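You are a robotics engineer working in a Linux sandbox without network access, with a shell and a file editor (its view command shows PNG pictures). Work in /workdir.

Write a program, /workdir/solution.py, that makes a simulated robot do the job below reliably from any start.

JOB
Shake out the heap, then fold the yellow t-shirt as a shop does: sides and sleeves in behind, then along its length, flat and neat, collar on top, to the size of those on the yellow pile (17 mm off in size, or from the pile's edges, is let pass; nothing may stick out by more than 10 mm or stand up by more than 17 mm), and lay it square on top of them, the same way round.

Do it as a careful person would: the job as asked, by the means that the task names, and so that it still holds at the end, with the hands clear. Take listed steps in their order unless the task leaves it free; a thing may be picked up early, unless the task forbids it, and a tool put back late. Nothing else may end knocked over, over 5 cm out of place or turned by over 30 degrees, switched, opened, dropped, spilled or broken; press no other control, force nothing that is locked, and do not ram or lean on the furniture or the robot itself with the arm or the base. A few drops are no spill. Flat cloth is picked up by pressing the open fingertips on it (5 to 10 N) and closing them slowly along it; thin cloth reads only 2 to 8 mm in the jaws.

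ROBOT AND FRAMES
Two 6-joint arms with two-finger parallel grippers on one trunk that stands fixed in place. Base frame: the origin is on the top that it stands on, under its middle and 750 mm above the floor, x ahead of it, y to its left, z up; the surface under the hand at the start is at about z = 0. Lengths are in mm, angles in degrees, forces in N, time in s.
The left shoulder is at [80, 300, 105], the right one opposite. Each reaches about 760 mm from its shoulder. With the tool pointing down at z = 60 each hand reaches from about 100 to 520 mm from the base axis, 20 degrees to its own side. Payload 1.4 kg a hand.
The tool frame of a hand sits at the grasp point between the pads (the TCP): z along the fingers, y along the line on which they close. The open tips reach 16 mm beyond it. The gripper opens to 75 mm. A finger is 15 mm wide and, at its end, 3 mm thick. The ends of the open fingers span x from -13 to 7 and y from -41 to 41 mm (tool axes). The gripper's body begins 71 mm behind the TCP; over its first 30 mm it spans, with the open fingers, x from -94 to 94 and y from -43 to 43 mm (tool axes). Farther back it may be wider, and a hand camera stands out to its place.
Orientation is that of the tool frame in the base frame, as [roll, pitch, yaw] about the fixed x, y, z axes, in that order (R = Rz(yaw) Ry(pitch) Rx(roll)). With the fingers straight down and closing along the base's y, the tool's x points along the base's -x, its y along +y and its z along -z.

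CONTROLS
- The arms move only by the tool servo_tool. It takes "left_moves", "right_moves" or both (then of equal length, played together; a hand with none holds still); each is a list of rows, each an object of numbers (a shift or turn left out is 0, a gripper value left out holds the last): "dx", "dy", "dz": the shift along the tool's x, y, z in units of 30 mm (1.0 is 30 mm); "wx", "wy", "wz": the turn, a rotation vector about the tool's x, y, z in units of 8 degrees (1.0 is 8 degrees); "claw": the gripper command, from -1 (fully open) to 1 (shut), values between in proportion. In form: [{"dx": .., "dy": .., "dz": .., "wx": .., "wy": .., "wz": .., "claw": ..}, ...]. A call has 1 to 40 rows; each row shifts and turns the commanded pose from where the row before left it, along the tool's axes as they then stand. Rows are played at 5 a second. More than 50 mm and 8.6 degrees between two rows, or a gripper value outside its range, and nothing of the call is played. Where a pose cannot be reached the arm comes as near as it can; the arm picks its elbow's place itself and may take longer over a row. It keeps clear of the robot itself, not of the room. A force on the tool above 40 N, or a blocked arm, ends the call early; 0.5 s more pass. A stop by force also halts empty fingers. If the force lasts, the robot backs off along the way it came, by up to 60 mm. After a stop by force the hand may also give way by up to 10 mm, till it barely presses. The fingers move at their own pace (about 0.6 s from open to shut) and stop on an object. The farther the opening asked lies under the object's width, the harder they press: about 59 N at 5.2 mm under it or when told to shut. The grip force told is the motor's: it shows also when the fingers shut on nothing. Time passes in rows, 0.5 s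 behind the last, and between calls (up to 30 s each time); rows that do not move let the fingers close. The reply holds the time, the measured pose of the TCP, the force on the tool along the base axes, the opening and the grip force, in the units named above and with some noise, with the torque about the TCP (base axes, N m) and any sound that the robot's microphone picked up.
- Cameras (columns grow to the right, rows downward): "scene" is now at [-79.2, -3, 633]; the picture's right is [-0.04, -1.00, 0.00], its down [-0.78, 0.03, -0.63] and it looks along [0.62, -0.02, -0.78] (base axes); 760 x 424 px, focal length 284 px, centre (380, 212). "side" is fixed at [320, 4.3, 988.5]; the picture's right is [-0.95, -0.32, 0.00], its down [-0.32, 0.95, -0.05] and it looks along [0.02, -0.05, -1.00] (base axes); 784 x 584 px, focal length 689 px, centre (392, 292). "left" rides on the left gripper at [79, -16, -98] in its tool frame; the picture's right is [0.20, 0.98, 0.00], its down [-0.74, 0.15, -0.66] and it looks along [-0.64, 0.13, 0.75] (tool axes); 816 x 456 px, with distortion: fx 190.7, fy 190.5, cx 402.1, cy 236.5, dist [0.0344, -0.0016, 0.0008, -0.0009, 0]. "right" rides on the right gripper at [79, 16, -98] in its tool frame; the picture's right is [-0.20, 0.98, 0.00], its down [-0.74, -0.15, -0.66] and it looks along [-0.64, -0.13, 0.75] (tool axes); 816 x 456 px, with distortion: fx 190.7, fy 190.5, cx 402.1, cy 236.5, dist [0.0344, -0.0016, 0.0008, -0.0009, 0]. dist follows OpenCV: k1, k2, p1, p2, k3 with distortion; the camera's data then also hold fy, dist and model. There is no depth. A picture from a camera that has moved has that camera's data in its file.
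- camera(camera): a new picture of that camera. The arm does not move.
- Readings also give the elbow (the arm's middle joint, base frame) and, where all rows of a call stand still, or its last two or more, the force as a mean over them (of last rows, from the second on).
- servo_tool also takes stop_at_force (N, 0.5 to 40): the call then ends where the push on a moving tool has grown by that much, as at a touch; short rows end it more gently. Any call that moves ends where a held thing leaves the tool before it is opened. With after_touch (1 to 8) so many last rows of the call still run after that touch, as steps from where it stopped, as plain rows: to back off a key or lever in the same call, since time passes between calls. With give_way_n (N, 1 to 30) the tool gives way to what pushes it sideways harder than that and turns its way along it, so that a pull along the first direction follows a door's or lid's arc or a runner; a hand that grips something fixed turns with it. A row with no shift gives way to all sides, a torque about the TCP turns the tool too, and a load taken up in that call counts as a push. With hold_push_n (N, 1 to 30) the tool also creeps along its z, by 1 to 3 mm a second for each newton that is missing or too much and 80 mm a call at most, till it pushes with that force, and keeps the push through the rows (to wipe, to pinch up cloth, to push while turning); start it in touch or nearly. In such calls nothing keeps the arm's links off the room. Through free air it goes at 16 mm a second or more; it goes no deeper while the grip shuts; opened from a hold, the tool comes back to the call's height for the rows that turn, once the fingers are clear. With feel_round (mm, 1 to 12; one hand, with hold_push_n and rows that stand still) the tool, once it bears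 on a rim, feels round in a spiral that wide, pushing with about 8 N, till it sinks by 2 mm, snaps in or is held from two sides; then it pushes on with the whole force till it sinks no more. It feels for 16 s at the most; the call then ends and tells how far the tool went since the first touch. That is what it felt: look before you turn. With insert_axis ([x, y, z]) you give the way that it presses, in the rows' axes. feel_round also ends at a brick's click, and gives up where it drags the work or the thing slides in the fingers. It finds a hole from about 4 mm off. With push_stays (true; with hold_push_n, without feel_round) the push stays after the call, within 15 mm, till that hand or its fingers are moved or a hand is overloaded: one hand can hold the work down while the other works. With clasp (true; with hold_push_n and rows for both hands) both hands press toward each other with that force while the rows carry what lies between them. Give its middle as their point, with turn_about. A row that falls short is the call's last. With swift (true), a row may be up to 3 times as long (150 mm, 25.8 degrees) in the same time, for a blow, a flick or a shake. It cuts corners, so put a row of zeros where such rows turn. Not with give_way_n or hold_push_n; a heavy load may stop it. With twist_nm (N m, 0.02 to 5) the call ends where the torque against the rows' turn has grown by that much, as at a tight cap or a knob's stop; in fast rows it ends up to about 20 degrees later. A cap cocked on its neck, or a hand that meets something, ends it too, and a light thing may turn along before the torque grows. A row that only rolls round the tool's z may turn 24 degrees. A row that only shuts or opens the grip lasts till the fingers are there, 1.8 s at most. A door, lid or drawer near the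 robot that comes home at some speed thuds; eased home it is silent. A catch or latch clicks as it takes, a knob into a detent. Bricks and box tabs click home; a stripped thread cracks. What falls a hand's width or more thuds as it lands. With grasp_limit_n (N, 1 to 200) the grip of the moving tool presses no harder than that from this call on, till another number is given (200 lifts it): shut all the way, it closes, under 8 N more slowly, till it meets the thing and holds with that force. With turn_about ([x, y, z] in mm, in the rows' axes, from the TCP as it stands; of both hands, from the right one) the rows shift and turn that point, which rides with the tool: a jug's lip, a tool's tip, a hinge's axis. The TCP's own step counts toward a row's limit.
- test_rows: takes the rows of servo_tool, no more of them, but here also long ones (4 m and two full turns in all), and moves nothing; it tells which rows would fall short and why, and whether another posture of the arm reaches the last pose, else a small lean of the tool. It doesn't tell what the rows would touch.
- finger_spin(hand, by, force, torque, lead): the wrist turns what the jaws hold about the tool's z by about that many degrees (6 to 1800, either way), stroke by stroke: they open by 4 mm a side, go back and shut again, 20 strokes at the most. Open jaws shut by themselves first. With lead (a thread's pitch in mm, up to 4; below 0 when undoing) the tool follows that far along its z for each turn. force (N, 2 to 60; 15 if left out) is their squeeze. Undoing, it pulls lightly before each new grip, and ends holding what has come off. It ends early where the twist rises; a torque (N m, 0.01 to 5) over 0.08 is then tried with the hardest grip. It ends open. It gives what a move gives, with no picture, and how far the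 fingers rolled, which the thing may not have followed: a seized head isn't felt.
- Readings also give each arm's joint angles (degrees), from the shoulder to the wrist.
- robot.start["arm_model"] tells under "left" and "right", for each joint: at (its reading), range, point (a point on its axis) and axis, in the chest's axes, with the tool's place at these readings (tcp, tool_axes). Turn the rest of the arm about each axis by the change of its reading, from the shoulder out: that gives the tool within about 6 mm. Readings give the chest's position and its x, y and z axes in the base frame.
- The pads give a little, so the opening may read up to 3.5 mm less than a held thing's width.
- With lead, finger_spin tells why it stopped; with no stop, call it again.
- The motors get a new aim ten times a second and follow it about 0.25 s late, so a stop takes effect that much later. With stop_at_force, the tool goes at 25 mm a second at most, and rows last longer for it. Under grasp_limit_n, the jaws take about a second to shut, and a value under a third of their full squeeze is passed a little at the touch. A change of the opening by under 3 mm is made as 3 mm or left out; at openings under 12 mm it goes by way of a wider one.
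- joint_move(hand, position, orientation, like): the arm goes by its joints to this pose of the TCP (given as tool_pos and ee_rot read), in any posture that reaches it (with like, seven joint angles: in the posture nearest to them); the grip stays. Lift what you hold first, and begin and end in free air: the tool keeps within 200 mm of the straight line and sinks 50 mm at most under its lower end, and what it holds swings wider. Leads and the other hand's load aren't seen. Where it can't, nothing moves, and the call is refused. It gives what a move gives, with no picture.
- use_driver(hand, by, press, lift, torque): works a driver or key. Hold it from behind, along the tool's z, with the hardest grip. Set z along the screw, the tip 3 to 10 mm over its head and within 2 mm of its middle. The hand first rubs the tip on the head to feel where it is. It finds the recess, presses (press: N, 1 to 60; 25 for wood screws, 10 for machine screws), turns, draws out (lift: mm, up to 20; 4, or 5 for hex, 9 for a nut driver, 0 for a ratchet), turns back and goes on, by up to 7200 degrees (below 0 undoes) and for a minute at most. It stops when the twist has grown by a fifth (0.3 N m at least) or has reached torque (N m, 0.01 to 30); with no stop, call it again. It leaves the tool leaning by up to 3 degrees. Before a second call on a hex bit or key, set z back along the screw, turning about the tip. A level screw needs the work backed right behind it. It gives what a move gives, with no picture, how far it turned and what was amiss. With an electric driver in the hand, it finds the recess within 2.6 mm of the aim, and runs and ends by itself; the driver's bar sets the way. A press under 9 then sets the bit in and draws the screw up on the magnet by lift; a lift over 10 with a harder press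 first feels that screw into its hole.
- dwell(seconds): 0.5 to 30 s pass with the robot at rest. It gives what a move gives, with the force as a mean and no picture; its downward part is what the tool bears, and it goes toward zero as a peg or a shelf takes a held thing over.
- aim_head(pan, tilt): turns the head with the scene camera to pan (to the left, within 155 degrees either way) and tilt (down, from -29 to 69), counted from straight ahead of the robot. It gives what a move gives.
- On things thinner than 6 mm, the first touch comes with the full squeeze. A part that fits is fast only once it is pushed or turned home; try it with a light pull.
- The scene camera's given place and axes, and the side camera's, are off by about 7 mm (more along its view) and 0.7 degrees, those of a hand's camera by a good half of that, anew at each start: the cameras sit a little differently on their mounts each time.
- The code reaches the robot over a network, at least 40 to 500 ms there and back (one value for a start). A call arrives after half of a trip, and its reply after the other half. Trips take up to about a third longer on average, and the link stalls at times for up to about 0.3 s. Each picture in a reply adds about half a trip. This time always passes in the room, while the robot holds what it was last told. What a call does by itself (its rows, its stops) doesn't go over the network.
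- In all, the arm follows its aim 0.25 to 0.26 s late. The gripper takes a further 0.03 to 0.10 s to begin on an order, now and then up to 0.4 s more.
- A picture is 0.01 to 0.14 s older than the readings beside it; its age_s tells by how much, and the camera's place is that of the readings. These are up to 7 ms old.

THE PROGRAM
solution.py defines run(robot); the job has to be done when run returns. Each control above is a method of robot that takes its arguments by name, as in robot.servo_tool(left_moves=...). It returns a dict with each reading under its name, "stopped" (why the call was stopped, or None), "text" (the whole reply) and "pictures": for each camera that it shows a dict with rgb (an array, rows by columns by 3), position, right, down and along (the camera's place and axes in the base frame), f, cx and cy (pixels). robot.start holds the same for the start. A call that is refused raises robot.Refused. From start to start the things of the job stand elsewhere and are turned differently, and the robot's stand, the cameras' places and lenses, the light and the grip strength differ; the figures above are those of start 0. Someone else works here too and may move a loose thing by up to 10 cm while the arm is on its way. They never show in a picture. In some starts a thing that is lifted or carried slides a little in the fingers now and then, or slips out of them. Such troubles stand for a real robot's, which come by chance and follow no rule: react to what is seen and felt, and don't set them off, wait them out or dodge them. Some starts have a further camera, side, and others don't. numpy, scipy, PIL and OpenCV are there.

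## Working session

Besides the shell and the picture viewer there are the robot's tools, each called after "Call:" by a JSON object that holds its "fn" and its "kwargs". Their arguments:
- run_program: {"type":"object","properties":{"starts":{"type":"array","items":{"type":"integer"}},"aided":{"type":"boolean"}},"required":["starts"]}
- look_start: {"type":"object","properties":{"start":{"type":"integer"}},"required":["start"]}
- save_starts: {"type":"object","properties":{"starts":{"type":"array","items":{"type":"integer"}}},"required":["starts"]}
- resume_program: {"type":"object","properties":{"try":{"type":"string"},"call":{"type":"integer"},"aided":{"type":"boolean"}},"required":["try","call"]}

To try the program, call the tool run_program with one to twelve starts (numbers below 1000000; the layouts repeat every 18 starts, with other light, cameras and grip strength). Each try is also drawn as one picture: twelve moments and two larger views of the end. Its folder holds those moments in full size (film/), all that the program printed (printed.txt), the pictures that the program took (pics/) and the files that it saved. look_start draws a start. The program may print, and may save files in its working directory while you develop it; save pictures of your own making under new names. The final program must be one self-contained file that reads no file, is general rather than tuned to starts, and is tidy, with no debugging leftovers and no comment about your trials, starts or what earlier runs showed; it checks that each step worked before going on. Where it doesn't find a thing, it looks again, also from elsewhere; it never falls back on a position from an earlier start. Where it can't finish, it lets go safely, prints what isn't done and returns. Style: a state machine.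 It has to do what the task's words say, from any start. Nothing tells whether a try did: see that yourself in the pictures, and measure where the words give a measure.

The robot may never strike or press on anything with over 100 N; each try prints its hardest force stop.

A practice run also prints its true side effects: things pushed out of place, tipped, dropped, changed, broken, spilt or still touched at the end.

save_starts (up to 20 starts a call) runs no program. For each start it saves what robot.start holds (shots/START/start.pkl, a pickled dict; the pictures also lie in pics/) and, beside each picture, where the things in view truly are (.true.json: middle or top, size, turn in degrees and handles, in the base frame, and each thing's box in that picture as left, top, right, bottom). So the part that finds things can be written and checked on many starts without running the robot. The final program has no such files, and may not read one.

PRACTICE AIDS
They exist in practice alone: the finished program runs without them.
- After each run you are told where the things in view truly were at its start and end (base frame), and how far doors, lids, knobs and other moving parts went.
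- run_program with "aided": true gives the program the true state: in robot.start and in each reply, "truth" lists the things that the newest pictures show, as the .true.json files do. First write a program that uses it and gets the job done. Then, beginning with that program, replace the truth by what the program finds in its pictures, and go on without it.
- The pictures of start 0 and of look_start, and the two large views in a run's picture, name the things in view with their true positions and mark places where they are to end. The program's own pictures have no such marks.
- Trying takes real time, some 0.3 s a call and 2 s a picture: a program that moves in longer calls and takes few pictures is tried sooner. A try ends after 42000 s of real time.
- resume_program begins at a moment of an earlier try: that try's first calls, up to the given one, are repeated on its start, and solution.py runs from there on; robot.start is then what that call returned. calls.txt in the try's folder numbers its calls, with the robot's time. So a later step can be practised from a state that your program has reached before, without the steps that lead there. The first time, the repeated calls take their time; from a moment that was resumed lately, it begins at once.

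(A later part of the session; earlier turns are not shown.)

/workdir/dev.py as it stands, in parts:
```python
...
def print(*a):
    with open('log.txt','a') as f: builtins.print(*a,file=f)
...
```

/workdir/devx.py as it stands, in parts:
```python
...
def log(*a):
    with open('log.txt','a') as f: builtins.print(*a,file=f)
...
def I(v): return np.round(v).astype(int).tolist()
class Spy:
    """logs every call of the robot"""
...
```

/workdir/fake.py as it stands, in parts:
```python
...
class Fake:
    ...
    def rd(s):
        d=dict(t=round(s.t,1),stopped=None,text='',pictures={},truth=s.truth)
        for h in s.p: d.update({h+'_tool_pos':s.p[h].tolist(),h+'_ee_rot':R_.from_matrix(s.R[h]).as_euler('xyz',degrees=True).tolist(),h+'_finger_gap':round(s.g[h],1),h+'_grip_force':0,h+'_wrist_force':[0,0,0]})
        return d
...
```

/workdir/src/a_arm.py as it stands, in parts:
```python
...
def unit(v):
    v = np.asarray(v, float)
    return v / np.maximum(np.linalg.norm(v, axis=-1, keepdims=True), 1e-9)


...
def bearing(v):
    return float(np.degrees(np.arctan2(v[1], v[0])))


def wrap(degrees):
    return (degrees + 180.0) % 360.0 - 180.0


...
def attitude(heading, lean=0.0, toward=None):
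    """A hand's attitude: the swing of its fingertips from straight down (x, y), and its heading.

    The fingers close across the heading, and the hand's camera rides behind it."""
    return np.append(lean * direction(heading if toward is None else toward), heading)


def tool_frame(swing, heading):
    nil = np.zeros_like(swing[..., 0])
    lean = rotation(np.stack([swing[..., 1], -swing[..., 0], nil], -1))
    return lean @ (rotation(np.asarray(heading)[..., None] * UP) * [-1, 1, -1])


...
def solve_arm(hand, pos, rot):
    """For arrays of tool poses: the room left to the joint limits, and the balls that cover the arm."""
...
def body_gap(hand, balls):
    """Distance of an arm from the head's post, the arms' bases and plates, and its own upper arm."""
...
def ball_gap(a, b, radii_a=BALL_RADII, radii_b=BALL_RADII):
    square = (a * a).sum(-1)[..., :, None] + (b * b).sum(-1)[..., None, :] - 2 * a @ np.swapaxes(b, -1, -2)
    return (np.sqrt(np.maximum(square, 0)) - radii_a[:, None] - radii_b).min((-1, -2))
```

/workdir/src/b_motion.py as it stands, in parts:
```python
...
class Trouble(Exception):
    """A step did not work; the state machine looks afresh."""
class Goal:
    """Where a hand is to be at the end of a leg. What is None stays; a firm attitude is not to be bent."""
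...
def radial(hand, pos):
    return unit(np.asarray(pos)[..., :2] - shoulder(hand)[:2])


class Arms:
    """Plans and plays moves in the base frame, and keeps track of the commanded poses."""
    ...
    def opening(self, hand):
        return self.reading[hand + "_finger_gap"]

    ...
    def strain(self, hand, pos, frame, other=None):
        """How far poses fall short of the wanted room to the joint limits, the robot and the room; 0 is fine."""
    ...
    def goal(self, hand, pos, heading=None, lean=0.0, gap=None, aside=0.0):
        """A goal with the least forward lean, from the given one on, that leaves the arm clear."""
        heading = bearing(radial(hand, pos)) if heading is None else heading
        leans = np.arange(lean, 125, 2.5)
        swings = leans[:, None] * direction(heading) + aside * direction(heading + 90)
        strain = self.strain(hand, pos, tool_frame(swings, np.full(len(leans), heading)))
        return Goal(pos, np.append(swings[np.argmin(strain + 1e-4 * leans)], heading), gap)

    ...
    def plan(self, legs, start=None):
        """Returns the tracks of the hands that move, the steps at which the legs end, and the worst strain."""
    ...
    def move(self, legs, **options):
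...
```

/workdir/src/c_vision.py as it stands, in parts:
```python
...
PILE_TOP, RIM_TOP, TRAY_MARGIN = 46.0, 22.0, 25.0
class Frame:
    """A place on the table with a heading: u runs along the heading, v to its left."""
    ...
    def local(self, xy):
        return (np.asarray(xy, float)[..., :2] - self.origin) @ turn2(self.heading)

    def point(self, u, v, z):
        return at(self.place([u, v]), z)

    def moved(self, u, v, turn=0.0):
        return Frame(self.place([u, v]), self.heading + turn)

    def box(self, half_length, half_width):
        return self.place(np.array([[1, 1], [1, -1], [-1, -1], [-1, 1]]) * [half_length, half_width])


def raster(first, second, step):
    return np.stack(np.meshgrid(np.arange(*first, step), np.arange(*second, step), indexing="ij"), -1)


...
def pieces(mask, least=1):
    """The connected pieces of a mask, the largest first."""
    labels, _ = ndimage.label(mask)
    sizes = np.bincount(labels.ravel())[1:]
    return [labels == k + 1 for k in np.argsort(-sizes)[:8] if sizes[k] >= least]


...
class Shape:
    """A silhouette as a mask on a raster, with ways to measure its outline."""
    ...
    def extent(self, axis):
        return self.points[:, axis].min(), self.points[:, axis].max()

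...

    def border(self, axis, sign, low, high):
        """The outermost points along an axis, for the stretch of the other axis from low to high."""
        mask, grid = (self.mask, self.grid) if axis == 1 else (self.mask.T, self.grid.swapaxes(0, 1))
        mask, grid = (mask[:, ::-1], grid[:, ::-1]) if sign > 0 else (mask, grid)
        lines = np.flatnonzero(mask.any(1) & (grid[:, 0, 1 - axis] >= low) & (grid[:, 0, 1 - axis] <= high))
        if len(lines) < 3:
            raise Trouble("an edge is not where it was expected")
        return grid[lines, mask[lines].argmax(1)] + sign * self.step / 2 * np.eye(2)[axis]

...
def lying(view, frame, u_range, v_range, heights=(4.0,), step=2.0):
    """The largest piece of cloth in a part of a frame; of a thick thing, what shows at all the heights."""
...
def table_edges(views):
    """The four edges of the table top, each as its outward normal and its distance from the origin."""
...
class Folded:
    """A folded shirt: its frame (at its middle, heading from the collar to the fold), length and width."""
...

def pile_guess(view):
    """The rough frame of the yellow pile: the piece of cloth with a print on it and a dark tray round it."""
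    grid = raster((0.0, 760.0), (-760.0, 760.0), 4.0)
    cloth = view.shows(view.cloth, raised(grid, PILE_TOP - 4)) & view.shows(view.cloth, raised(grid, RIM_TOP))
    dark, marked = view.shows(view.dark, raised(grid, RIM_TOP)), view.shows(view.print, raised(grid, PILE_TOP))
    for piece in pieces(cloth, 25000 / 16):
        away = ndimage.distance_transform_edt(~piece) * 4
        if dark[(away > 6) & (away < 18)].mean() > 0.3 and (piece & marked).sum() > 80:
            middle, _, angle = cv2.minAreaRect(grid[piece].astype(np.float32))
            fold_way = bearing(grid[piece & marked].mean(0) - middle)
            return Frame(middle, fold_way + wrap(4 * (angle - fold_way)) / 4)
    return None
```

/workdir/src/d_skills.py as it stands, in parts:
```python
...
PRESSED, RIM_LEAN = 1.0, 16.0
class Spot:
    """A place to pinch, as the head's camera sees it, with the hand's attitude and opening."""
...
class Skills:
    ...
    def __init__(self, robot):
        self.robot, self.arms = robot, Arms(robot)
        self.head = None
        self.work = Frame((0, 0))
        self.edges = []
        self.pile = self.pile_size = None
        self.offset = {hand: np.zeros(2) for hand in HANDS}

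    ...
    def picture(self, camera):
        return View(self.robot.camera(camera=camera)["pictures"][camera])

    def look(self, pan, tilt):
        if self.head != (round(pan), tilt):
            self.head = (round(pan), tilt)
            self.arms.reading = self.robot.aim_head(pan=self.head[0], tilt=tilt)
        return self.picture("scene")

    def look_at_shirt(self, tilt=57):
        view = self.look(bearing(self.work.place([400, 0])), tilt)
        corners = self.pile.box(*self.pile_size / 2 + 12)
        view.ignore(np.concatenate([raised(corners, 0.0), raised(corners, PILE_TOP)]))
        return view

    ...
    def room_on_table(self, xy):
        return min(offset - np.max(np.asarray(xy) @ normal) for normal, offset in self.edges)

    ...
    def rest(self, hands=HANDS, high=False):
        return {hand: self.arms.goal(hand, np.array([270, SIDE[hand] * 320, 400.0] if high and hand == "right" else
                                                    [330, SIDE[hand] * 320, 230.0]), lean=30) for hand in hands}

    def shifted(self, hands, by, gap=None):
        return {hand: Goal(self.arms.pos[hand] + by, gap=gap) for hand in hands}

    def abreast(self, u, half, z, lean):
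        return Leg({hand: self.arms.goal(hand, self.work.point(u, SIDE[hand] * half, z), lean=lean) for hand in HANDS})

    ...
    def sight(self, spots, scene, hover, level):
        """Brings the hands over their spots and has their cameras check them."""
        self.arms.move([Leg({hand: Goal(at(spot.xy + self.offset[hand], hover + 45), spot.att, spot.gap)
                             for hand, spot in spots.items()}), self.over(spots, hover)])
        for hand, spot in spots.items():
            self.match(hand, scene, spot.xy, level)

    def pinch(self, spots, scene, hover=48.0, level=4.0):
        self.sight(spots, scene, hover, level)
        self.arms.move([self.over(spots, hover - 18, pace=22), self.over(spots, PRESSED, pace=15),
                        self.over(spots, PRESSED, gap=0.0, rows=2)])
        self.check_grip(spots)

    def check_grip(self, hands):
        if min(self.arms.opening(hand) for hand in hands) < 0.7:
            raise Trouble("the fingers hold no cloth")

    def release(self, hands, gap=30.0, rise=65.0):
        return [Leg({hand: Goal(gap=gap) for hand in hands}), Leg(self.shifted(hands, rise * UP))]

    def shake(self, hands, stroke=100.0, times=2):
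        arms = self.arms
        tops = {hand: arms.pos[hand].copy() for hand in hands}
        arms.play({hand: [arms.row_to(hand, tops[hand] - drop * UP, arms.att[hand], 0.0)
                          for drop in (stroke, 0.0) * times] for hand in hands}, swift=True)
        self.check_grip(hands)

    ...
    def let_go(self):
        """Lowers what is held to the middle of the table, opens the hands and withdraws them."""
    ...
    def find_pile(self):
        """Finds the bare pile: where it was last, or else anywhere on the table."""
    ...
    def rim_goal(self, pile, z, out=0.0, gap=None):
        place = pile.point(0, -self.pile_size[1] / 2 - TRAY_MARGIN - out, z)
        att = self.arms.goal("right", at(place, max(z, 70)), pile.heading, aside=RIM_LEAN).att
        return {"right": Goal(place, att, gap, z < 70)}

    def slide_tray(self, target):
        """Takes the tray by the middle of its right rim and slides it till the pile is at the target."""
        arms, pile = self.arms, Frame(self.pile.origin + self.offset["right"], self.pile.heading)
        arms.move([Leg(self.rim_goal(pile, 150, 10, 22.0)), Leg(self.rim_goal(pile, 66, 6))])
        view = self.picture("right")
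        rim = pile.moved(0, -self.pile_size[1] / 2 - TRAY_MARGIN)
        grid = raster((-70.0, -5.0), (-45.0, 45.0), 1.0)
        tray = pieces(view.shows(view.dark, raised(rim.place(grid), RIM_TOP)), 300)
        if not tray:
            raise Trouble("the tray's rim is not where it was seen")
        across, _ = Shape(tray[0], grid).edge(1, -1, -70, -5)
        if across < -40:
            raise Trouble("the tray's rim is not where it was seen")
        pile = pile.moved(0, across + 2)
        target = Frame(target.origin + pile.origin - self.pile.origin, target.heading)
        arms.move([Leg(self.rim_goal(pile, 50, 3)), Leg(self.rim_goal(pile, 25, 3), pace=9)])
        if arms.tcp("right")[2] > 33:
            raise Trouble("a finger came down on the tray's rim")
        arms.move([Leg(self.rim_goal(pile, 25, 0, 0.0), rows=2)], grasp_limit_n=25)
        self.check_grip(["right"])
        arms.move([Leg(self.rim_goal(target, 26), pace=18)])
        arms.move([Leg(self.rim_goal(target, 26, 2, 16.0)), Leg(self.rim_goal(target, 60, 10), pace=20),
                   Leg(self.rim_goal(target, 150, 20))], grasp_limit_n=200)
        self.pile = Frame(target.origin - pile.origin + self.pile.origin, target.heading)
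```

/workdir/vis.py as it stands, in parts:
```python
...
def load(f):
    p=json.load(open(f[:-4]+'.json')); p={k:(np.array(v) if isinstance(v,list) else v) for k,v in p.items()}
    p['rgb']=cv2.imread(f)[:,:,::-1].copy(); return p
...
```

View /workdir/v/a.png

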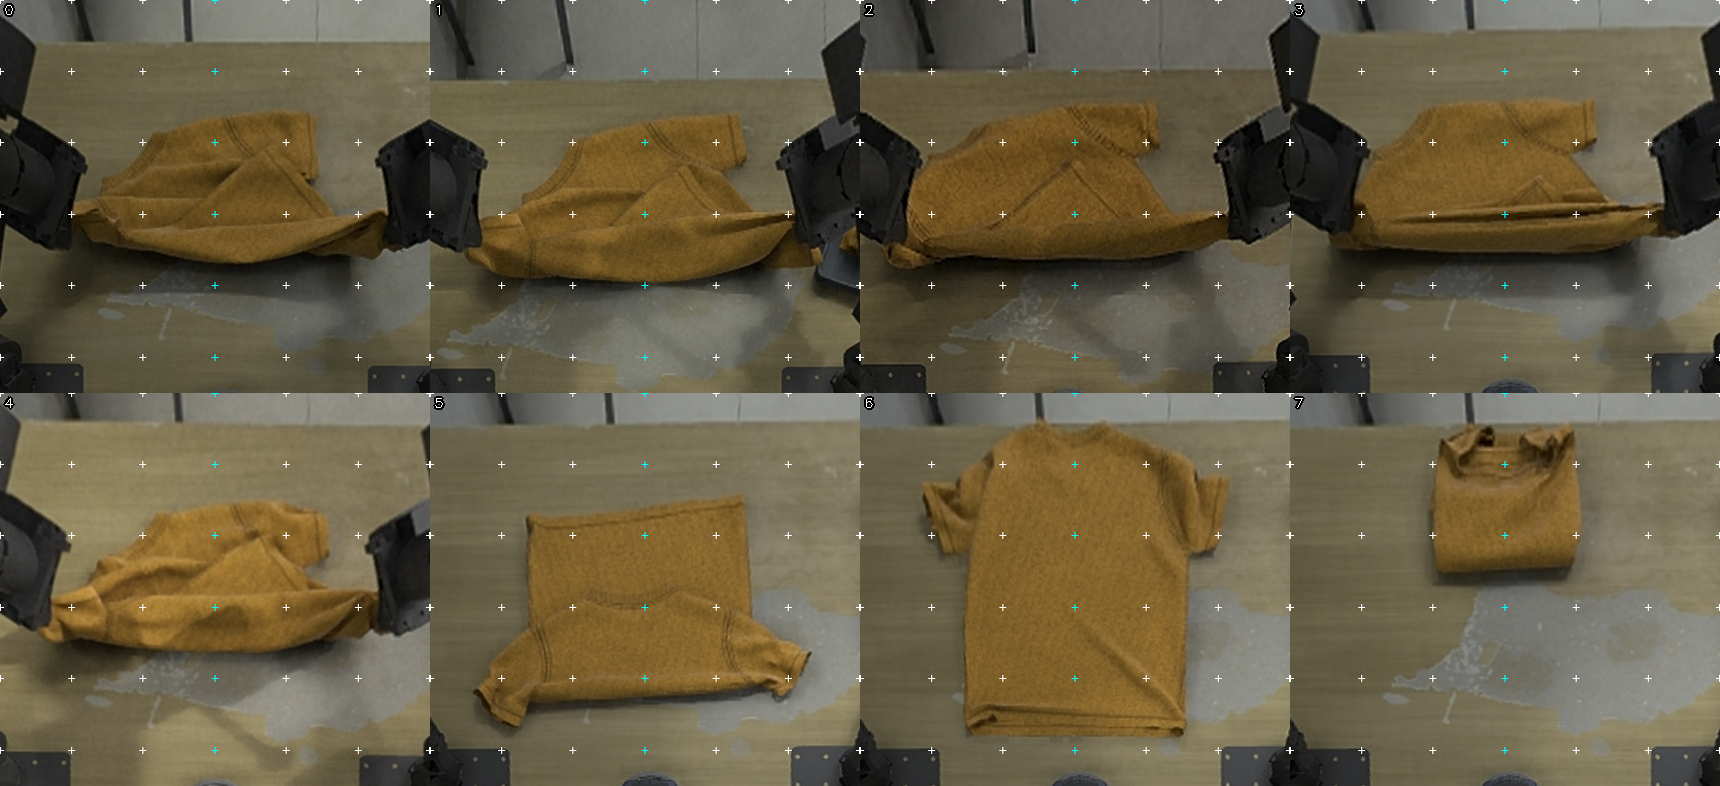

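```bash
cd /workdir && python - <<'E'
p='src/c_vision.py'; s=open(p).read()
s=s.replace('''    def border(self, axis''','''    def core(self):
        """The middle of the part that lies deepest inside."""
        depth = ndimage.distance_transform_edt(np.pad(self.mask, 1))[1:-1, 1:-1]
        return self.grid[pieces(depth > 0.6 * depth.max())[0]].mean(0)

    def inward(self, point, reach=45.0):
        """The direction from a point of the outline into the cloth near it."""
        return unit(self.points[np.linalg.norm(self.points - point, axis=1) < reach].mean(0) - point)

    def border(self, axis''')
s=s.replace('''def pile_guess(view):''','''class Spread:
    """A shirt that lies with its hem toward the robot: its frame (at the hem's middle), length and half width."""

    def __init__(self, view, frame, height=4.0):
        for _ in range(3):
            shape = lying(view, frame, (-70, 520), (-290, 290), (height,))
            hem = shape.edge(0, -1, -55, 55)[0]
            (left, left_slope), (right, right_slope) = (shape.edge(1, sign, hem + 40, hem + 220) for sign in (1, -1))
            self.length, self.half = shape.extent(0)[1] - hem, (left - right) / 2
            turn = np.degrees(np.arctan((left_slope + right_slope) / 2))
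            frame = frame.moved(hem + 130, (left + right) / 2, turn).moved(-130, 0)
        self.frame, self.shape = frame, lying(view, frame, (-70, 520), (-290, 290), (height,))


def pile_guess(view):''')
open(p,'w').write(s)

p='src/d_skills.py'; s=open(p).read()
s=s.replace('''        return {hand: self.arms.goal(hand, np.array([270, SIDE[hand] * 320, 400.0] if high and hand == "right" else
                                                    [330, SIDE[hand] * 320, 230.0]), lean=30) for hand in hands}
''','''        x, z = (270.0, 400.0) if high else (330.0, 230.0)
        return {hand: self.arms.goal(hand, np.array([x, SIDE[hand] * 320, z]), lean=30) for hand in hands}
''')
s=s.replace('''    def look_at_shirt(self, tilt=57):
        view = self.look(bearing(self.work.place([400, 0])), tilt)
''','''    def look_at_shirt(self, tilt=57, aside=0):
        view = self.look(bearing(self.work.place([400, 0])) + aside, tilt)
''')
s=s.replace('''        grid = raster((-70.0, -5.0), (-45.0, 45.0), 1.0)
''','''        grid = raster((-90.0, 0.0), (-45.0, 45.0), 1.0)
''')
s=s.replace('''        if not tray:
            raise Trouble("the tray's rim is not where it was seen")
        across, _ = Shape(tray[0], grid).edge(1, -1, -70, -5)
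        if across < -40:
''','''        across = np.percentile(Shape(tray[0], grid).border(1, -1, -90, 0)[:, 1], 70) if tray else -np.inf
        if across < -40:
''')
s=s.replace('''        self.check_grip(["right"])
        arms.move([Leg(self.rim_goal(target, 26), pace=18)])''','''        self.check_grip(["right"])
        self.home = self.home or self.pile
        arms.move([Leg(self.rim_goal(target, 26), pace=18)])''')
s=s.replace("self.pile = self.pile_size = None","self.pile = self.pile_size = self.home = None")
s=s.replace('''    def check_grip(self, hands):''','''    def take(self, find_spots, **options):
        """Looks, pinches the spots that find_spots gives for the picture, and tries anew if that fails."""
        for tries_left in (2, 1, 0):
            scene = self.look_at_shirt()
            spots = find_spots(scene)
            try:
                self.pinch(spots, scene, **options)
                return spots
            except Trouble:
                if not tries_left:
                    raise
                self.arms.move(self.release(spots) + [Leg(self.rest(spots))])

    def spot(self, hand, frame, uv, heading, gap):
        xy = frame.place(uv)
        return Spot(xy, self.arms.goal(hand, at(xy, 50.0), frame.heading + heading).att, gap)

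    def arc(self, hand, end, bow):
        """The legs that turn a pinched edge over, on a bow from where it lies to the end."""
        start = at(self.arms.pos[hand], TIP)
        height = bow * np.linalg.norm(end[:2] - start[:2]) / 2
        return [Leg({hand: Goal(start + (end - start) * (1 - np.cos(angle)) / 2 + height * np.sin(angle) * UP)}, pace=34)
                for angle in np.radians([25, 55, 90, 125, 155, 180])]

    def check_grip(self, hands):''')
s=s.replace("the fingers hold no cloth","the fingers hold nothing")
open(p,'w').write(s)
E
cat > src/e_job.py <<'E'


# ------------------------------------------------------------------ the job

PARKED, BESIDE = (310.0, -390.0), (395.0, -220.0)
TIME_LIMIT = 1500.0


class Spoilt(Trouble):
    """The shirt does not lie as a state needs it; it has to be shaken out anew."""


class Job(Skills):
    """The state machine. A state looks, checks what it finds, acts, and returns the next state."""

    def __init__(self, robot):
        super().__init__(robot)
        self.holder, self.holds_end, self.change_sides = "left", False, False
        self.half_span = 0.0
        self.hem_way = 1.0
        self.shirt = None
        self.sides_open = []

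    def survey(self):
        self.edges = table_edges([self.look(pan, 52) for pan in (45, 0, -45)])
        self.arms.walls = [edge for edge in self.edges if abs(wrap(bearing(edge[0]) - 150)) < 90]
        return self.park_tray

    def park_tray(self):
        """Slides the tray out of the room that the spread shirt needs."""
        found = self.find_pile()[1]
        self.pile_size = np.array([found.length + 9, found.width])
        if self.work.local(self.pile.box(*self.pile_size / 2 + TRAY_MARGIN))[:, 1].max() < -240:
            return self.grab_heap
        self.slide_tray(self.work.moved(*PARKED))
        return self.park_tray

    # Shaking out

    def find_heap(self):
        for aside in (15, -25, 55):
            try:
                return lying(self.look_at_shirt(54, aside), Frame((0, 0)), (80, 640), (-480, 640), (55.0,), 4.0).core()
            except Trouble:
                continue
        raise Trouble("the heap is not seen")

    def grab_heap(self):
        arms = self.arms
        arms.move([Leg(self.rest(high=True))])
        place = self.find_heap()
        hand = "left" if place[1] > -130 else "right"
        arms.move([Leg({hand: arms.goal(hand, at(place, 230.0), lean=20, gap=OPEN_GAP)})])
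        place = place + lying(self.picture(hand), Frame(place), (-190, 190), (-190, 190), (55.0,), 4.0).core()
        for z in (76.0, 40.0, PRESSED):
            arms.move([Leg({hand: arms.goal(hand, at(place, z + 70), lean=12, gap=OPEN_GAP)}),
                       Leg({hand: arms.goal(hand, at(place, z), lean=10)}, pace=30), Leg({hand: Goal(gap=0.0)}, rows=4)])
            if arms.opening(hand) > 0.7:
                self.holder, self.holds_end, self.change_sides = hand, False, False
                return self.hang
        raise Trouble("the fingers got no hold of the heap")

    def loose_end(self, scene, hand):
        shape = lying(scene, self.work, (120, 560), (-300, 300))
        tip = shape.tip((0, -SIDE[self.holder]))
        inward = shape.inward(tip)
        straight = bearing(radial(hand, self.work.place(tip))) - self.work.heading
        heading = straight + np.clip(wrap(2 * (bearing(inward) - straight)) / 2, -45, 45)
        return {hand: self.spot(hand, self.work, tip + 12 * inward, heading, 42.0)}

    def hang(self):
        """Hangs the shirt from one hand, shakes it, trails its lowest end on the table and takes that."""
        arms, hand = self.arms, self.holder
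        side, other = SIDE[hand], OTHER[hand]

        def holding(u, v, z, lean):
            return {hand: arms.goal(hand, self.work.point(u, side * v, z), lean=lean)}

        arms.move([Leg(self.shifted([hand], 60 * UP)), Leg({**holding(330, 40, 220, 40), **self.rest([other])}),
                   Leg(holding(320, 45, 535, 85))])
        self.shake([hand])
        length = np.clip(arms.tcp(hand)[2] - self.look_at_hanging([hand]).extent(1)[0], 240, 520)
        arms.move([Leg(holding(330, -50, length + 5, 70)), Leg(holding(330, 205, length - 140, 50))])
        if self.change_sides:
            arms.move([Leg(holding(330, 250, 90, 20))] + self.release([hand], 45) + [Leg(self.rest([hand]))])
            self.take(lambda scene: self.loose_end(scene, hand))
            self.change_sides = False
            return self.hang
        self.take(lambda scene: self.loose_end(scene, other))
        self.holder = other
        if self.holds_end:
            return self.stretch
        arms.move([Leg({hand: Goal(gap=OPEN_GAP)}, rows=2)])
        self.holds_end = True
        return self.hang

    def hold_up(self, half, z, limit):
        """Lifts the shirt between both hands, pulls it taut and shakes it; returns how it hangs."""
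        low = [hand for hand in HANDS if self.arms.pos[hand][2] < 40]
        self.arms.move([Leg(self.shifted(low, 70 * UP)), self.abreast(380, half, 240, 40), self.abreast(400, half, z, 75)])
        self.half_span = self.tauten(limit)
        self.shake(HANDS)
        return self.look_at_hanging(HANDS)

    def stretch(self):
        """Held by a cuff and the hem corner across from it, the shirt opens, with the other cuff lowest."""
        shape = self.hold_up(165, 420, 250)
        lowest = shape.tip((0, -1))
        opened = shape.area > 60000 and self.arms.tcp("left")[2] - lowest[1] > 240 and self.half_span > 185
        if opened and shape.print_area > 3000 and abs(shape.marks[:, 0].mean() - lowest[0]) > 50:
            self.holder = "left" if shape.marks[:, 0].mean() > lowest[0] else "right"
            return self.take_cuffs
        self.change_sides = opened and shape.print_area < 500
        self.arms.move([Leg({OTHER[self.holder]: Goal(gap=OPEN_GAP)}, rows=2)])
        return self.hang

    def free_cuff(self, scene, hand):
        side = SIDE[hand]
        shape = lying(scene, self.work, (280, 560), (-220, 220))
        corner = shape.tip((1, 0.8 * side))
        across, slope = shape.edge(1, side, corner[0] - 52, corner[0] - 12)
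        heading = np.clip(np.degrees(np.arctan(slope)), -30, 30)
        return {hand: self.spot(hand, self.work, (corner[0] - 32, across - 12 * side), heading, 40.0)}

    def take_cuffs(self):
        """Trades the hem corner for the other cuff, shakes the shirt by both cuffs and lays it on its back."""
        arms, hand = self.arms, OTHER[self.holder]
        arms.move([self.abreast(420, self.half_span + 4, 300, 60), self.abreast(200, self.half_span - 8, 50, 20)]
                  + self.release([hand], 45) + [Leg(self.rest([hand]))])
        self.take(lambda scene: self.free_cuff(scene, hand))
        shape = self.hold_up(180, 400, 240)
        if shape.area < 65000 or shape.print_area > 1500:
            raise Spoilt("the shirt does not hang open from its cuffs")
        half = self.half_span + 4
        arms.move([self.abreast(500, half, 370, 60), self.abreast(500, half, 290, 50), self.abreast(240, half, 45, 0),
                   self.abreast(200, half, 30, 0)] + self.release(HANDS, 40, 90) + [Leg(self.rest())])
        self.hem_way = 1.0
        return self.take_hem

    def hem_corners(self, scene):
        shape = lying(scene, self.work, (60, 580), (-290, 290))
        ways = {hand: unit([self.hem_way, SIDE[hand]]) for hand in HANDS}
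        corners = {hand: shape.tip(way * [1.4, 1]) for hand, way in ways.items()}
        across = corners["left"] - corners["right"]
        if not 260 < np.linalg.norm(across) < 350 or abs(bearing(across) - 90) > 30:
            raise Spoilt("the hem does not lie open")
        return {hand: self.spot(hand, self.work, corners[hand] - 12 * ways[hand], -45 * SIDE[hand], 40.0) for hand in HANDS}

    def take_hem(self):
        """Shakes the shirt by the corners of its hem and draws it out on the table, face down."""
        self.take(self.hem_corners)
        shape = self.hold_up(138, 490, 185)
        if shape.area < 90000 or shape.print_area < 3000:
            raise Spoilt("the shirt does not hang open from its hem")
        half = self.half_span + 3
        ends = {hand: Goal(self.work.point(135, SIDE[hand] * (half - 12), 30), attitude(self.work.heading - 52 * SIDE[hand]))
                for hand in HANDS}
        self.arms.move([self.abreast(500, half, 460, 70), self.abreast(500, half, 400, 60), self.abreast(190, half - 4, 60, 0),
                        Leg(ends)] + self.release(HANDS, 40, 70) + [Leg(self.rest())])
        return self.check_spread

    def check_spread(self):
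        shirt = Spread(self.look_at_shirt(), self.work.moved(115, 0))
        cuffs = [SIDE[hand] * shirt.shape.tip((0, SIDE[hand]))[1] for hand in HANDS]
        if shirt.shape.print_area > 1500:
            raise Spoilt("the shirt lies face up")
        if shirt.half < 140 or min(cuffs) < shirt.half + 30 or abs(wrap(shirt.frame.heading - self.work.heading)) > 12:
            self.hem_way = -1.0
            return self.take_hem
        self.shirt, self.sides_open = shirt.frame, list(HANDS)
        return self.fold_hem_corner

    # Folding

    def turn_in(self, hand, find_spot, inside, half_width, bow, z):
        """Pinches a side edge and turns it over, so that the fold comes to lie at the half width."""
        side = SIDE[hand]

        def spots(scene):
            u, v = find_spot(lying(scene, self.shirt, (-40, 500), (-290, 290)), side)
            return {hand: self.spot(hand, self.shirt, (u, v - side * inside), 0.0, 30.0)}

        u, v = self.shirt.local(self.take(spots)[hand].xy)
        end = self.shirt.place([u, 2 * side * half_width - (v - side * 15)]) + self.offset[hand]
        self.arms.move(self.arc(hand, at(end, z), bow))
        self.check_grip([hand])
        self.arms.move(self.release([hand], 24, 60) + [Leg(self.rest([hand]))])

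    def fold_hem_corner(self):
        def corner(shape, side):
            return 35.0, shape.edge(1, side, 20, 50)[0]

        self.turn_in(self.sides_open[0], corner, 7.0, self.pile_size[1] / 2 - 10, 1.0, 28.0)
        return self.fold_sleeve

    def fold_sleeve(self):
        def cuff(shape, side):
            border = shape.border(1, side, 220, 440)
            outer = border[side * border[:, 1] > (side * border[:, 1]).max() - 32]
            return outer[len(outer) // 2]

        self.turn_in(self.sides_open[0], cuff, 12.0, self.pile_size[1] / 2 - 10, 0.9, 32.0)
        self.sides_open.pop(0)
        return self.fold_hem_corner if self.sides_open else self.fold_length

    def fold_length(self):
        """Takes the hem by both corners and lays it on the shoulders."""
        strips = []

        def corners(scene):
            strip = Spread(scene, self.shirt, 8.0)
            strips.append(strip)
            if strip.half > self.pile_size[1] / 2 + 15:
                raise Spoilt("the sides are not folded in")
            spots = {}
            for hand in HANDS:
                side = SIDE[hand]
                across = strip.shape.edge(1, side, 10, 40)[0]
                hem = strip.shape.edge(0, -1, *sorted([across - 40 * side, across - 12 * side]))[0]
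                spots[hand] = Spot(strip.frame.place([hem + 6, across - 8 * side]),
                                   attitude(strip.frame.heading + 30 * side, -8), 32.0)
            return spots

        spots = self.take(corners, level=8.0)
        strip, frame = strips[-1], strips[-1].frame
        on_table = self.room_on_table(frame.place([strip.length, 0])) > 8
        length = strip.length if on_table else 2 * self.pile_size[0] - 6
        end = 2 * (length - self.pile_size[0] - 4) - 28

        def carried(u, z, lean):
            return Leg({hand: Goal(at(frame.place([u, frame.local(spots[hand].xy)[1]]) + self.offset[hand], z),
                                   attitude(frame.heading + 30 * SIDE[hand], lean, frame.heading - 60 * SIDE[hand]))
                        for hand in HANDS}, pace=35)

        self.arms.move([carried(15, 45, 10), carried(end / 2 - 5, 185, 30), carried(end / 2 + 35, 185, 30),
                        carried(end - 15, 60, 22), carried(end, 38, 20)])
        self.check_grip(HANDS)
        self.arms.move(self.release(HANDS, 24, 60) + [Leg(self.rest())])
        self.shirt = frame.moved(length - self.pile_size[0] / 2, 0, 180)
        return self.check_folded

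    def check_folded(self):
        bundle = Folded(self.look_at_shirt(), self.shirt, (4.0, 16.0))
        self.shirt = bundle.frame
        return self.fetch_tray

    # Stacking

    def fetch_tray(self):
        """Slides the tray next to the folded shirt, where both hands reach the pile."""
        self.find_pile()
        edge = self.work.local(self.shirt.box(*self.pile_size / 2))[:, 1].min()
        target = self.work.moved(BESIDE[0], min(BESIDE[1], edge - 18 - TRAY_MARGIN - self.pile_size[1] / 2))
        if np.linalg.norm(self.pile.origin - target.origin) < 28 and abs(wrap(self.pile.heading - target.heading)) < 8:
            return self.stack
        self.slide_tray(target)
        return self.fetch_tray

    def stack(self):
        """Lifts the shirt by its fold, sets its collar on the pile's, and lays it over, face up."""
        arms = self.arms
        scene, pile = self.find_pile()
        leans = {"left": 34.0, "right": 22.0}
        fold = pile.length / 2

        def hands_at(u, z, lean, **pace):
            return Leg({hand: Goal(at(pile.frame.place([u, grips[hand]]) + offsets[hand], z),
                                   attitude(pile.frame.heading - 90 * SIDE[hand], leans[hand] + lean)) for hand in HANDS}, **pace)

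        self.sight({hand: Spot(pile.frame.place([fold - 15, 70 * SIDE[hand]]),
                               attitude(pile.frame.heading - 90 * SIDE[hand], leans[hand]), 48.0) for hand in HANDS},
                   scene, PILE_TOP + 55, PILE_TOP - 8)
        offsets = dict(self.offset)
        arms.move([Leg(self.shifted(HANDS, 70 * UP)), Leg(self.rest())])
        grips = {}

        def fold_ends(scene):
            bundle = Folded(scene, self.shirt, (4.0, 16.0))
            self.shirt = bundle.frame
            frame = bundle.frame.moved(bundle.length / 2, 0, 180)
            grips.update({hand: SIDE[hand] * (bundle.width / 2 - 10) for hand in HANDS})
            return {hand: Spot(frame.place([13, grips[hand]]), attitude(frame.heading - 90 * SIDE[hand], leans[hand]), 48.0)
                    for hand in HANDS}

        self.take(fold_ends, hover=62.0, level=10.0)
        frame = self.shirt.moved(0, 0, 180)

        def lifted(u, z, lean, pace):
            return Leg({hand: Goal(at(frame.place([u, grips[hand]]) + self.offset[hand], z),
                                   attitude(frame.heading - 90 * SIDE[hand], leans[hand] + lean)) for hand in HANDS}, pace=pace)

        arms.move([lifted(-90, 50, 0, 25), lifted(-20, 170, 12, 35), lifted(-40, 310, 22, 35), hands_at(-115, 320, 22, pace=30)])
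        self.check_grip(HANDS)
        arms.move([hands_at(-125, 285, 20, pace=25), hands_at(-85, 245, 12, pace=30), hands_at(fold - 52, 106, 2, pace=30),
                   hands_at(fold - 32, 81, 0, pace=15)])
        self.check_grip(HANDS)
        arms.move(self.release(HANDS, 30, 70) + [Leg(self.rest(high=True))])
        return self.check_stack

    def check_stack(self):
        self.look(bearing(self.pile.origin + [80, 0]), 54)
        return self.return_tray

    def return_tray(self):
        if self.home is not None:
            self.slide_tray(self.home)
        self.arms.move([Leg(self.rest(high=True))])
        return None

    # Running

    def recover(self, state, trouble, failures):
        print(f"{state.__name__}: {trouble}")
        self.let_go()
        in_the_air = (self.hang, self.stretch, self.take_cuffs)
        if isinstance(trouble, Spoilt) or state in in_the_air or failures % 3 == 0:
            return self.park_tray
        return state

    def run(self):
        state, failures = self.survey, {}
        while state is not None and self.arms.reading["t"] < TIME_LIMIT:
            try:
                state = self.step(state)
            except (Trouble, self.robot.Refused) as trouble:
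                failures[state] = failures.get(state, 0) + 1
                state = self.recover(state, trouble, failures[state])

    def step(self, state):
        return state()
E
python - <<'E'
s=open('/workdir/devx.py').read()
if 'class Dev' not in s:
    s+='''
class Stop(Exception): pass
SIDE_AFTER=('check_spread','fold_length','check_folded','check_stack','take_hem')
class Dev(Job):
    """the job with logging; stops before a named state or after so many troubles"""
    stop_at=None; max_troubles=3; limit=330
    def __init__(s,robot):
        r=Spy(robot); super().__init__(r); r.arms=s.arms; s.r=r; s.troubles=0
    def step(s,state):
        n=state.__name__; log(f'= {n} t={s.r.t} #{s.r.n}')
        if n in SIDE_AFTER and 'side' in s.r.start['pictures']: s.r.camera(camera='side')
        if n==s.stop_at or s.r.t>s.limit: raise Stop()
        return state()
    def recover(s,state,trouble,k):
        log('= TROUBLE',type(trouble).__name__,trouble,'| line',[f.name for f in traceback.extract_tb(trouble.__traceback__)][3:]); s.troubles+=1
        if s.troubles>=s.max_troubles: raise Stop()
        return super().recover(state,trouble,k)
    def look_at_hanging(s,hands):
        sh=super().look_at_hanging(hands); log(f'=   hang area {sh.area/1000:.0f}k print {sh.print_area:.0f} at {I(sh.marks.mean(0)) if len(sh.marks) else None} low {I(sh.tip((0,-1)))} half {s.half_span:.0f}'); return sh
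    def match(s,hand,scene,xy,z):
        super().match(hand,scene,xy,z); log(f'    match {hand} {I(xy)} offset {I(s.offset[hand])}')
    def go(s):
        try: s.run()
        except Stop: log('= STOP')
        except Exception: log('= CRASH',traceback.format_exc())
        log(f'= END t={s.r.t} real {time.time()-s.r.t0:.0f}')
'''
    open('/workdir/devx.py','w').write(s)
E
cat > solution.py <<'E'
exec(open('/workdir/devx.py').read())
def run(robot):
    j=Dev(robot); j.go()
E
cat > dry.py <<'E'
"""dry run of the whole job on canned pictures"""
import sys; sys.path.insert(0,'/workdir')
exec(open('/workdir/devx.py').read())
from fake import Fake
from vis import load
G=lambda p,k=-1: sorted(glob.glob('/workdir/runs/'+p))[k]
PIC={'survey':['024_start0/pics/002_scene.png','024_start0/pics/004_scene.png','024_start0/pics/006_scene.png'],'park_tray':['024_start0/pics/01[6-9]_scene.png'],
'grab_heap':['024_start0/pics/004_scene.png'],'hang':['005_start26/pics/007_scene.png','005_start26/pics/009_scene.png','005_start26/pics/016_scene.png','005_start26/pics/018_scene.png'],
'stretch':['005_start26/pics/025_scene.png'],'take_cuffs':['005_start26/pics/028_scene.png',('012_start26/pics/*scene.png',-2)],'take_hem':['012_start26/pics/*scene.png',('013_start26/pics/*scene.png',-3)],
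'check_spread':['014_start26/pics/*scene.png'],'fold_hem_corner':['014_start26/pics/*scene.png'],'fold_sleeve':['014_start26/pics/*scene.png'],'fold_length':[('017_start26/pics/*side.png',-2)],
'check_folded':['017_start26/pics/*scene.png'],'fetch_tray':['024_start0/pics/02[6-9]_scene.png'],'stack':['024_start0/pics/02[6-9]_scene.png','017_start26/pics/*scene.png'],'check_stack':['024_start0/pics/004_scene.png'],'return_tray':['024_start0/pics/004_scene.png']}
class F2(Fake):
    cnt={}
    def camera(s,camera):
        L=PIC[s.state]; k=s.cnt.get(s.state,0); s.cnt[s.state]=k+(camera=='scene'); p=L[k%len(L)] if camera=='scene' else L[-1]
        return dict(s.rd(),pictures={camera:load(G(*p) if isinstance(p,tuple) else G(p))})
class D(Dev):
    def step(s,state): s.r._r.state=state.__name__; return super().step(state)
    def match(s,*a): pass
    def tauten(s,limit): 
        h={250:212,240:200,185:155}[limit]; s.arms.move([s.abreast(400,h+6,s.arms.pos['left'][2],75)]); return h
os.makedirs('/tmp/f_start0',exist_ok=True); os.chdir('/tmp/f_start0'); open('log.txt','w')
j=D(F2((396,297,113),(398,-297,119),75)); plan=j.arms.plan
def plan2(legs,start=None):
    out=plan(legs,start)
    if out[2]>0.5: log('   STRAIN',round(out[2],2))
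    return out
j.arms.plan=plan2; j.max_troubles=1; j.go(); print(open('log.txt').read())
E
python dry.py | cut -c1-200 | grep -v 'camera\|aim_head'
```

```text
= survey t=0 #0
= park_tray t=0 #6
 #7 [0s t=2.1]    | l8 [270,320,400] e[0,0,0] a[57,5,5] F[0,0,0] g75.0/0 | r8 [270,-320,400] e[0,0,0] a[57,-5,-5] F[0,0,0] g75.0/0
   >> 
= CRASH Traceback (most recent call last):
  File "<string>", line 60, in go
  File "/workdir/src/e_job.py", line 324, in run
    state = self.step(state)
  File "/workdir/dry.py", line 18, in step
    def step(s,state): s.r._r.state=state.__name__; return super().step(state)
                                                           ~~~~~~~~~~~~^^^^^^^
  File "<string>", line 50, in step
  File "/workdir/src/e_job.py", line 31, in park_tray
    found = self.find_pile()[1]
            ~~~~~~~~~~~~~~^^
  File "/workdir/src/d_skills.py", line 181, in find_pile
    view = self.look(pan, 54)
  File "/workdir/src/d_skills.py", line 35, in look
    return self.picture("scene")
           ~~~~~~~~~~~~^^^^^^^^^
  File "/workdir/src/d_skills.py", line 29, in picture
                ~~~~~~~~~~~~~~~~~^^^^^^^^^^^^^^^
  File "<string>", line 18, in g
                                                                               ~^^^
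  File "/workdir/dry.py", line 6, in <lambda>
    G=lambda p,k=-1: sorted(glob.glob('/workdir/runs/'+p))[k]
                     ~~~~~~~~~~~~~~~~~~~~~~~~~~~~~~~~~~~~~^^^
IndexError: list index out of range

= END t=2.1 real 0
```

```bash
cd /workdir && ls runs/024_start0/pics | grep png | tr '\n' ' '; ls runs/01[2347]_start26/pics | grep 'png\|:' | tr '\n' ' '
```

```text
000_left.png 000_right.png 000_scene.png 000_side.png 002_scene.png 004_scene.png 006_scene.png 009_scene.png 011_right.png 020_scene.png 022_right.png 031_scene.png 033_right.png 042_scene.png runs/012_start26/pics: 032_side.png 033_scene.png 042_scene.png 044_scene.png 049_scene.png 050_side.png runs/013_start26/pics: 051_side.png 061_scene.png 063_scene.png runs/014_start26/pics: 065_scene.png 069_scene.png 070_side.png 072_scene.png 073_side.png runs/017_start26/pics: 076_side.png 081_left.png 089_right.png 094_side.png 098_left.png 100_side.png 101_scene.png 
```

```bash
cd /workdir && sed -i "s#01\[6-9\]_scene#020_scene#; s#02\[6-9\]_scene#031_scene#g; s#('013_start26/pics/\*scene.png',-3)#'013_start26/pics/063_scene.png'#" dry.py && python dry.py | cut -c1-200 | grep -v 'camera\|aim_head\|>> $' | sed 's/ e\[0,0,0\]//g; s/ F\[0,0,0\]//g'
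```

```text
= survey t=0 #0
= park_tray t=0 #6
 #7 [0s t=2.1]    | l8 [270,320,400] a[57,5,5] g75.0/0 | r8 [270,-320,400] a[57,-5,-5] g75.0/0
= grab_heap t=2.1 #9
 #10 [0s t=2.8]    | l1 [270,320,400] a[57,5,5] g75.0/0 | r1 [270,-320,400] a[57,-5,-5] g75.0/0
 #13 [0s t=4.9]    | l8 [362,74,230] a[22,-17,-37] g75.0/0
 #15 [0s t=7.2]    | l9 [361,73,76] a[8,-6,-37] g4/0
= hang t=7.2 #15
 #16 [1s t=10.3]    | l13 [320,45,535] a[62,-61,-44] g4/0 | r13 [330,-320,230] a[30,-2,-4] g75.0/0
 #17 [1s t=11.6]    | l4 [320,45,535] a[62,-61,-44] g4/0
=   hang area 22k print 0 at None low [-18, 179] half 0
 #20 [1s t=14.5]    | l12 [330,205,216] a[47,-17,-19] g4/0
 #23 [1s t=18.2]    | r16 [329,38,48] a[0,0,95] g42.0/0
 #24 [1s t=19.9]    | r6 [329,38,1] a[0,0,95] g4/0
 #25 [1s t=20.8]    | l2 [330,205,216] a[52,-18,-27] g75.0/0
= hang t=20.8 #25
 #26 [1s t=24.7]    | l17 [330,320,230] a[30,2,4] g75.0/0 | r17 [320,-45,535] a[62,61,44] g4/0
 #27 [1s t=26.0]    | r4 [320,-45,535] a[62,61,44] g4/0
=   hang area 31k print 0 at None low [78, 107] half 0
 #30 [1s t=28.7]    | r11 [330,-205,288] a[47,17,19] g4/0
 #33 [1s t=31.4]    | l11 [336,73,48] a[0,0,-70] g42.0/0
 #34 [1s t=32.9]    | l5 [336,73,1] a[0,0,-70] g4/0
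= stretch t=32.9 #34
 #35 [1s t=36.4]    | l15 [400,165,420] a[70,-28,-22] g4/0 | r15 [400,-165,420] a[70,28,22] g4/0
 #36 [1s t=37.3]    | l2 [400,218,420] a[73,-18,-14] g4/0 | r2 [400,-218,420] a[73,18,14] g4/0
 #37 [1s t=38.6]    | l4 [400,218,420] a[73,-18,-14] g4/0 | r4 [400,-218,420] a[73,18,14] g4/0
=   hang area 81k print 6282 at [45, 309] low [-105, 116] half 212
= take_cuffs t=38.6 #39
 #40 [1s t=45.7]    | l33 [200,204,50] a[0,0,-26] g4/0 | r33 [330,-320,230] a[40,-3,-4] g45.0/0
 #43 [1s t=47.6]    | r7 [423,-115,48] a[0,0,0] g40.0/0
 #44 [1s t=49.1]    | r5 [423,-115,1] a[0,0,0] g4/0
 #45 [1s t=52.2]    | l13 [400,180,400] a[71,-25,-19] g4/0 | r13 [400,-180,400] a[71,25,19] g4/0
 #46 [1s t=52.9]    | l1 [400,206,400] a[72,-20,-15] g4/0 | r1 [400,-206,400] a[72,20,15] g4/0
 #47 [1s t=54.2]    | l4 [400,206,400] a[72,-20,-15] g4/0 | r4 [400,-206,400] a[72,20,15] g4/0
=   hang area 85k print 0 at None low [-60, 104] half 200
 #50 [2s t=62.3]    | l38 [330,320,230] a[40,3,4] g40.0/0 | r38 [330,-320,230] a[40,-3,-4] g40.0/0
= take_hem t=62.3 #50
 #53 [2s t=64.8]    | l10 [417,150,48] a[0,0,-45] g40.0/0 | r10 [443,-126,48] a[0,0,45] g40.0/0
 #54 [2s t=66.3]    | l5 [417,150,1] a[0,0,-45] g4/0 | r5 [443,-126,1] a[0,0,45] g4/0
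 #55 [2s t=69.6]    | l14 [400,138,490] a[70,-33,-25] g4/0 | r14 [400,-138,490] a[70,33,25] g4/0
 #56 [2s t=70.3]    | l1 [400,161,490] a[72,-29,-22] g4/0 | r1 [400,-161,490] a[72,29,22] g4/0
 #57 [2s t=71.6]    | l4 [400,161,490] a[72,-29,-22] g4/0 | r4 [400,-161,490] a[72,29,22] g4/0
=   hang area 108k print 5427 at [0, 237] low [135, 116] half 155
 #60 [2s t=80.1]    | l40 [371,227,423] e[41,-93,193] a[40,3,4] g40.0/0 | r40 [371,-227,423] e[41,93,193] a[40,-3,-4] g40.0/0
 #61 [2s t=81.8]    | l6 [330,320,230] a[40,3,4] g40.0/0 | r6 [330,-320,230] a[40,-3,-4] g40.0/0
= check_spread t=81.8 #61
= fold_hem_corner t=81.8 #63
 #65 [2s t=83.9]    | l8 [157,146,48] a[0,0,-1] g30.0/0
 #66 [2s t=85.4]    | l5 [157,146,1] a[0,0,-1] g4/0
 #67 [2s t=87.5]    | l8 [156,33,28] a[0,0,-1] g4/0
 #68 [2s t=90.2]    | l11 [330,320,230] a[30,2,4] g24.0/0
= fold_sleeve t=90.2 #68
 #70 [2s t=91.9]    | l6 [425,191,48] a[0,0,-1] g30.0/0
 #71 [2s t=93.4]    | l5 [425,191,1] a[0,0,-1] g4/0
 #72 [2s t=96.3]    | l12 [422,-17,32] a[8,-7,-1] g4/0
 #73 [2s t=99.2]    | l12 [330,320,230] a[30,2,4] g24.0/0
= fold_hem_corner t=99.2 #73
 #75 [2s t=101.3]    | r8 [154,-147,48] a[0,0,-1] g30.0/0
 #76 [2s t=102.8]    | r5 [154,-147,1] a[0,0,-1] g4/0
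 #77 [2s t=105.1]    | r9 [155,-30,28] a[0,0,-1] g4/0
 #78 [2s t=107.8]    | r11 [330,-320,230] a[30,-2,-4] g24.0/0
= fold_sleeve t=107.8 #78
 #80 [3s t=109.5]    | r6 [430,-196,48] a[0,0,-1] g30.0/0
 #81 [3s t=111.0]    | r5 [430,-196,1] a[0,0,-1] g4/0
 #82 [3s t=113.9]    | r12 [433,12,32] a[8,6,-1] g4/0
 #83 [3s t=116.8]    | r12 [330,-320,230] a[30,-2,-4] g24.0/0
= fold_length t=116.8 #83
 #85 [3s t=119.1]    | l9 [111,82,48] a[-7,-4,30] g32.0/0 | r9 [111,-79,48] a[-7,4,-30] g32.0/0
 #86 [3s t=120.6]    | l5 [111,82,1] a[-7,-4,30] g4/0 | r5 [111,-79,1] a[-7,4,-30] g4/0
 #87 [3s t=124.7]    | l18 [490,82,38] a[10,-17,30] g4/0 | r18 [490,-79,38] a[10,17,-30] g4/0
 #88 [3s t=127.2]    | l10 [330,320,230] a[30,2,4] g24.0/0 | r10 [330,-320,230] a[30,-2,-4] g24.0/0
= check_folded t=127.2 #88
= fetch_tray t=127.2 #89
 #90 [3s t=128.5]    | l4 [270,320,400] a[57,5,5] g24.0/0 | r4 [270,-320,400] a[57,-5,-5] g24.0/0
= stack t=128.5 #92
 #93 [3s t=129.2]    | l1 [270,320,400] a[57,5,5] g24.0/0 | r1 [270,-320,400] a[57,-5,-5] g24.0/0
   STRAIN 0.79
 #96 [3s t=133.1]    | l17 [485,-159,101] a[11,-45,-89] g48.0/0 | r17 [488,-299,101] a[-1,22,91] g48.0/0
 #97 [3s t=137.0]    | l17 [330,320,230] a[30,2,4] g48.0/0 | r17 [330,-320,230] a[30,-2,-4] g48.0/0
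 #100 [3s t=140.3]    | l14 [364,86,62] a[1,-34,-89] g48.0/0 | r14 [367,-91,62] a[0,22,91] g48.0/0
 #101 [3s t=142.0]    | l6 [364,86,1] a[1,-34,-89] g4/0 | r6 [367,-91,1] a[0,22,91] g4/0
 #102 [3s t=146.9]    | l22 [276,-145,320] a[3,-60,-89] g4/0 | r22 [280,-322,320] a[59,38,83] g4/0
   STRAIN 1.54
= TROUBLE Trouble no clear way for the arm | line ['stack', 'move']
= STOP
= END t=146.9 real 3
```

```bash
cd /workdir && cat > /tmp/t6.py <<'E'
exec(open('/workdir/devx.py').read())
from fake import Fake
def test(px,py,hd,leans,path,grip=80,verbose=False):
    a=Arms(Fake((330,320,230),(330,-320,230))); P=Frame((px,py),hd)
    def L(u,z,lean): return Leg({h:Goal(P.point(u,SIDE[h]*grip,z),attitude(hd-90*SIDE[h],leans[h]+lean[h=='right'])) for h in HANDS})
    start={h:(np.array([400,SIDE[h]*grip,310.]),attitude(-90*SIDE[h],leans[h]+22)) for h in HANDS}
    tr,ends,w=a.plan([L(*p) for p in path],start)
    if verbose:
        B={h:solve_arm(h,t[:,:3],tool_frame(t[:,3:5],t[:,5])) for h,t in tr.items()}
        for k in ends:
            print(k,[(I(tr[h][k,:6]),round(float(B[h][0][k])),round(float(body_gap(h,B[h][1])[k]))) for h in HANDS],round(float(ball_gap(B['left'][1],B['right'][1])[k])))
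        print('min gap',ball_gap(B['left'][1],B['right'][1]).round())
    return round(w,2)
path=[(-115,320,(22,22)),(-125,285,(20,20)),(-85,245,(12,12)),(55,106,(2,2)),(75,81,(0,0))]
leans={'left':34,'right':22}
test(395,-230,0,leans,path,verbose=True)
for px in (385,405):
  for py in (-220,-245):
    print(px,py,[test(px,py,hd,leans,path) for hd in (-5,0,5)])
E
python /tmp/t6.py
```

```text
19 [([280, -150, 320, 2, -60, -90], 15, 197), ([280, -310, 320, 59, 41, 90], 11, 112)] 111
22 [([270, -150, 285, 2, -59, -90], 26, 208), ([270, -310, 285, 54, 39, 84], 7, 113)] 109
27 [([310, -150, 245, 2, -50, -90], 16, 195), ([310, -310, 245, 31, 33, 90], 9, 155)] 91
42 [([450, -150, 106, 9, -46, -90], 15, 194), ([450, -310, 106, 5, 24, 90], 15, 183)] 64
45 [([470, -150, 81, 10, -45, -90], 12, 192), ([470, -310, 81, 5, 22, 90], 19, 189)] 59
min gap [119. 123. 122. 122. 122. 122. 122. 122. 122. 122. 122. 123. 123. 123. 123. 123. 123. 123. 117. 111. 109. 109. 109. 109. 108. 102.  96.  91.  88.  85.  83.  80.  77.  75.  72.  70.  69.  70.  69.
  67.  65.  64.  64.  63.  61.  59.]
385 -220 [0.9, 0.9, 0.9]
385 -245 [0.9, 0.9, 0.9]
405 -220 [0.9, 0.9, 0.9]
405 -245 [0.9, 0.9, 0.9]
```

```bash
cd /workdir && python - <<'E'
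s=open('dry.py').read()
s=s.replace("""    if out[2]>0.5: log('   STRAIN',round(out[2],2))
""","""    if out[2]>0.5:
        log('   STRAIN',round(out[2],2))
        for h,t in out[0].items():
            sl,B=solve_arm(h,t[:,:3],tool_frame(t[:,3:5],t[:,5])); st=j.arms.strain(h,t[:,:3],tool_frame(t[:,3:5],t[:,5])); k=st.argmax(); log('     ',h,k,len(t),I(t[k,:6]),'slack',round(sl[k]),'body',round(body_gap(h,B)[k]),st.round(1)[max(0,k-4):k+5])
""")
open('dry.py','w').write(s)
E
python dry.py | grep -A2 STRAIN
```

```text
   STRAIN 0.79
      left 46 47 [485, -159, 101, 11, -45, -89] slack 1 body 187 [0.  0.  0.  0.  0.8]
      right 46 47 [488, -299, 101, -1, 22, 91] slack 3 body 164 [0.  0.  0.  0.  0.6]
--
   STRAIN 1.54
      left 0 33 [276, -145, 320, 3, -60, -89] slack 18 body 200 [0. 0. 0. 0. 0.]
      right 9 33 [270, -322, 285, 44, 37, 53] slack -4 body 134 [0.9 1.1 1.3 1.4 1.5 0.2 0.  0.  0. ]
```

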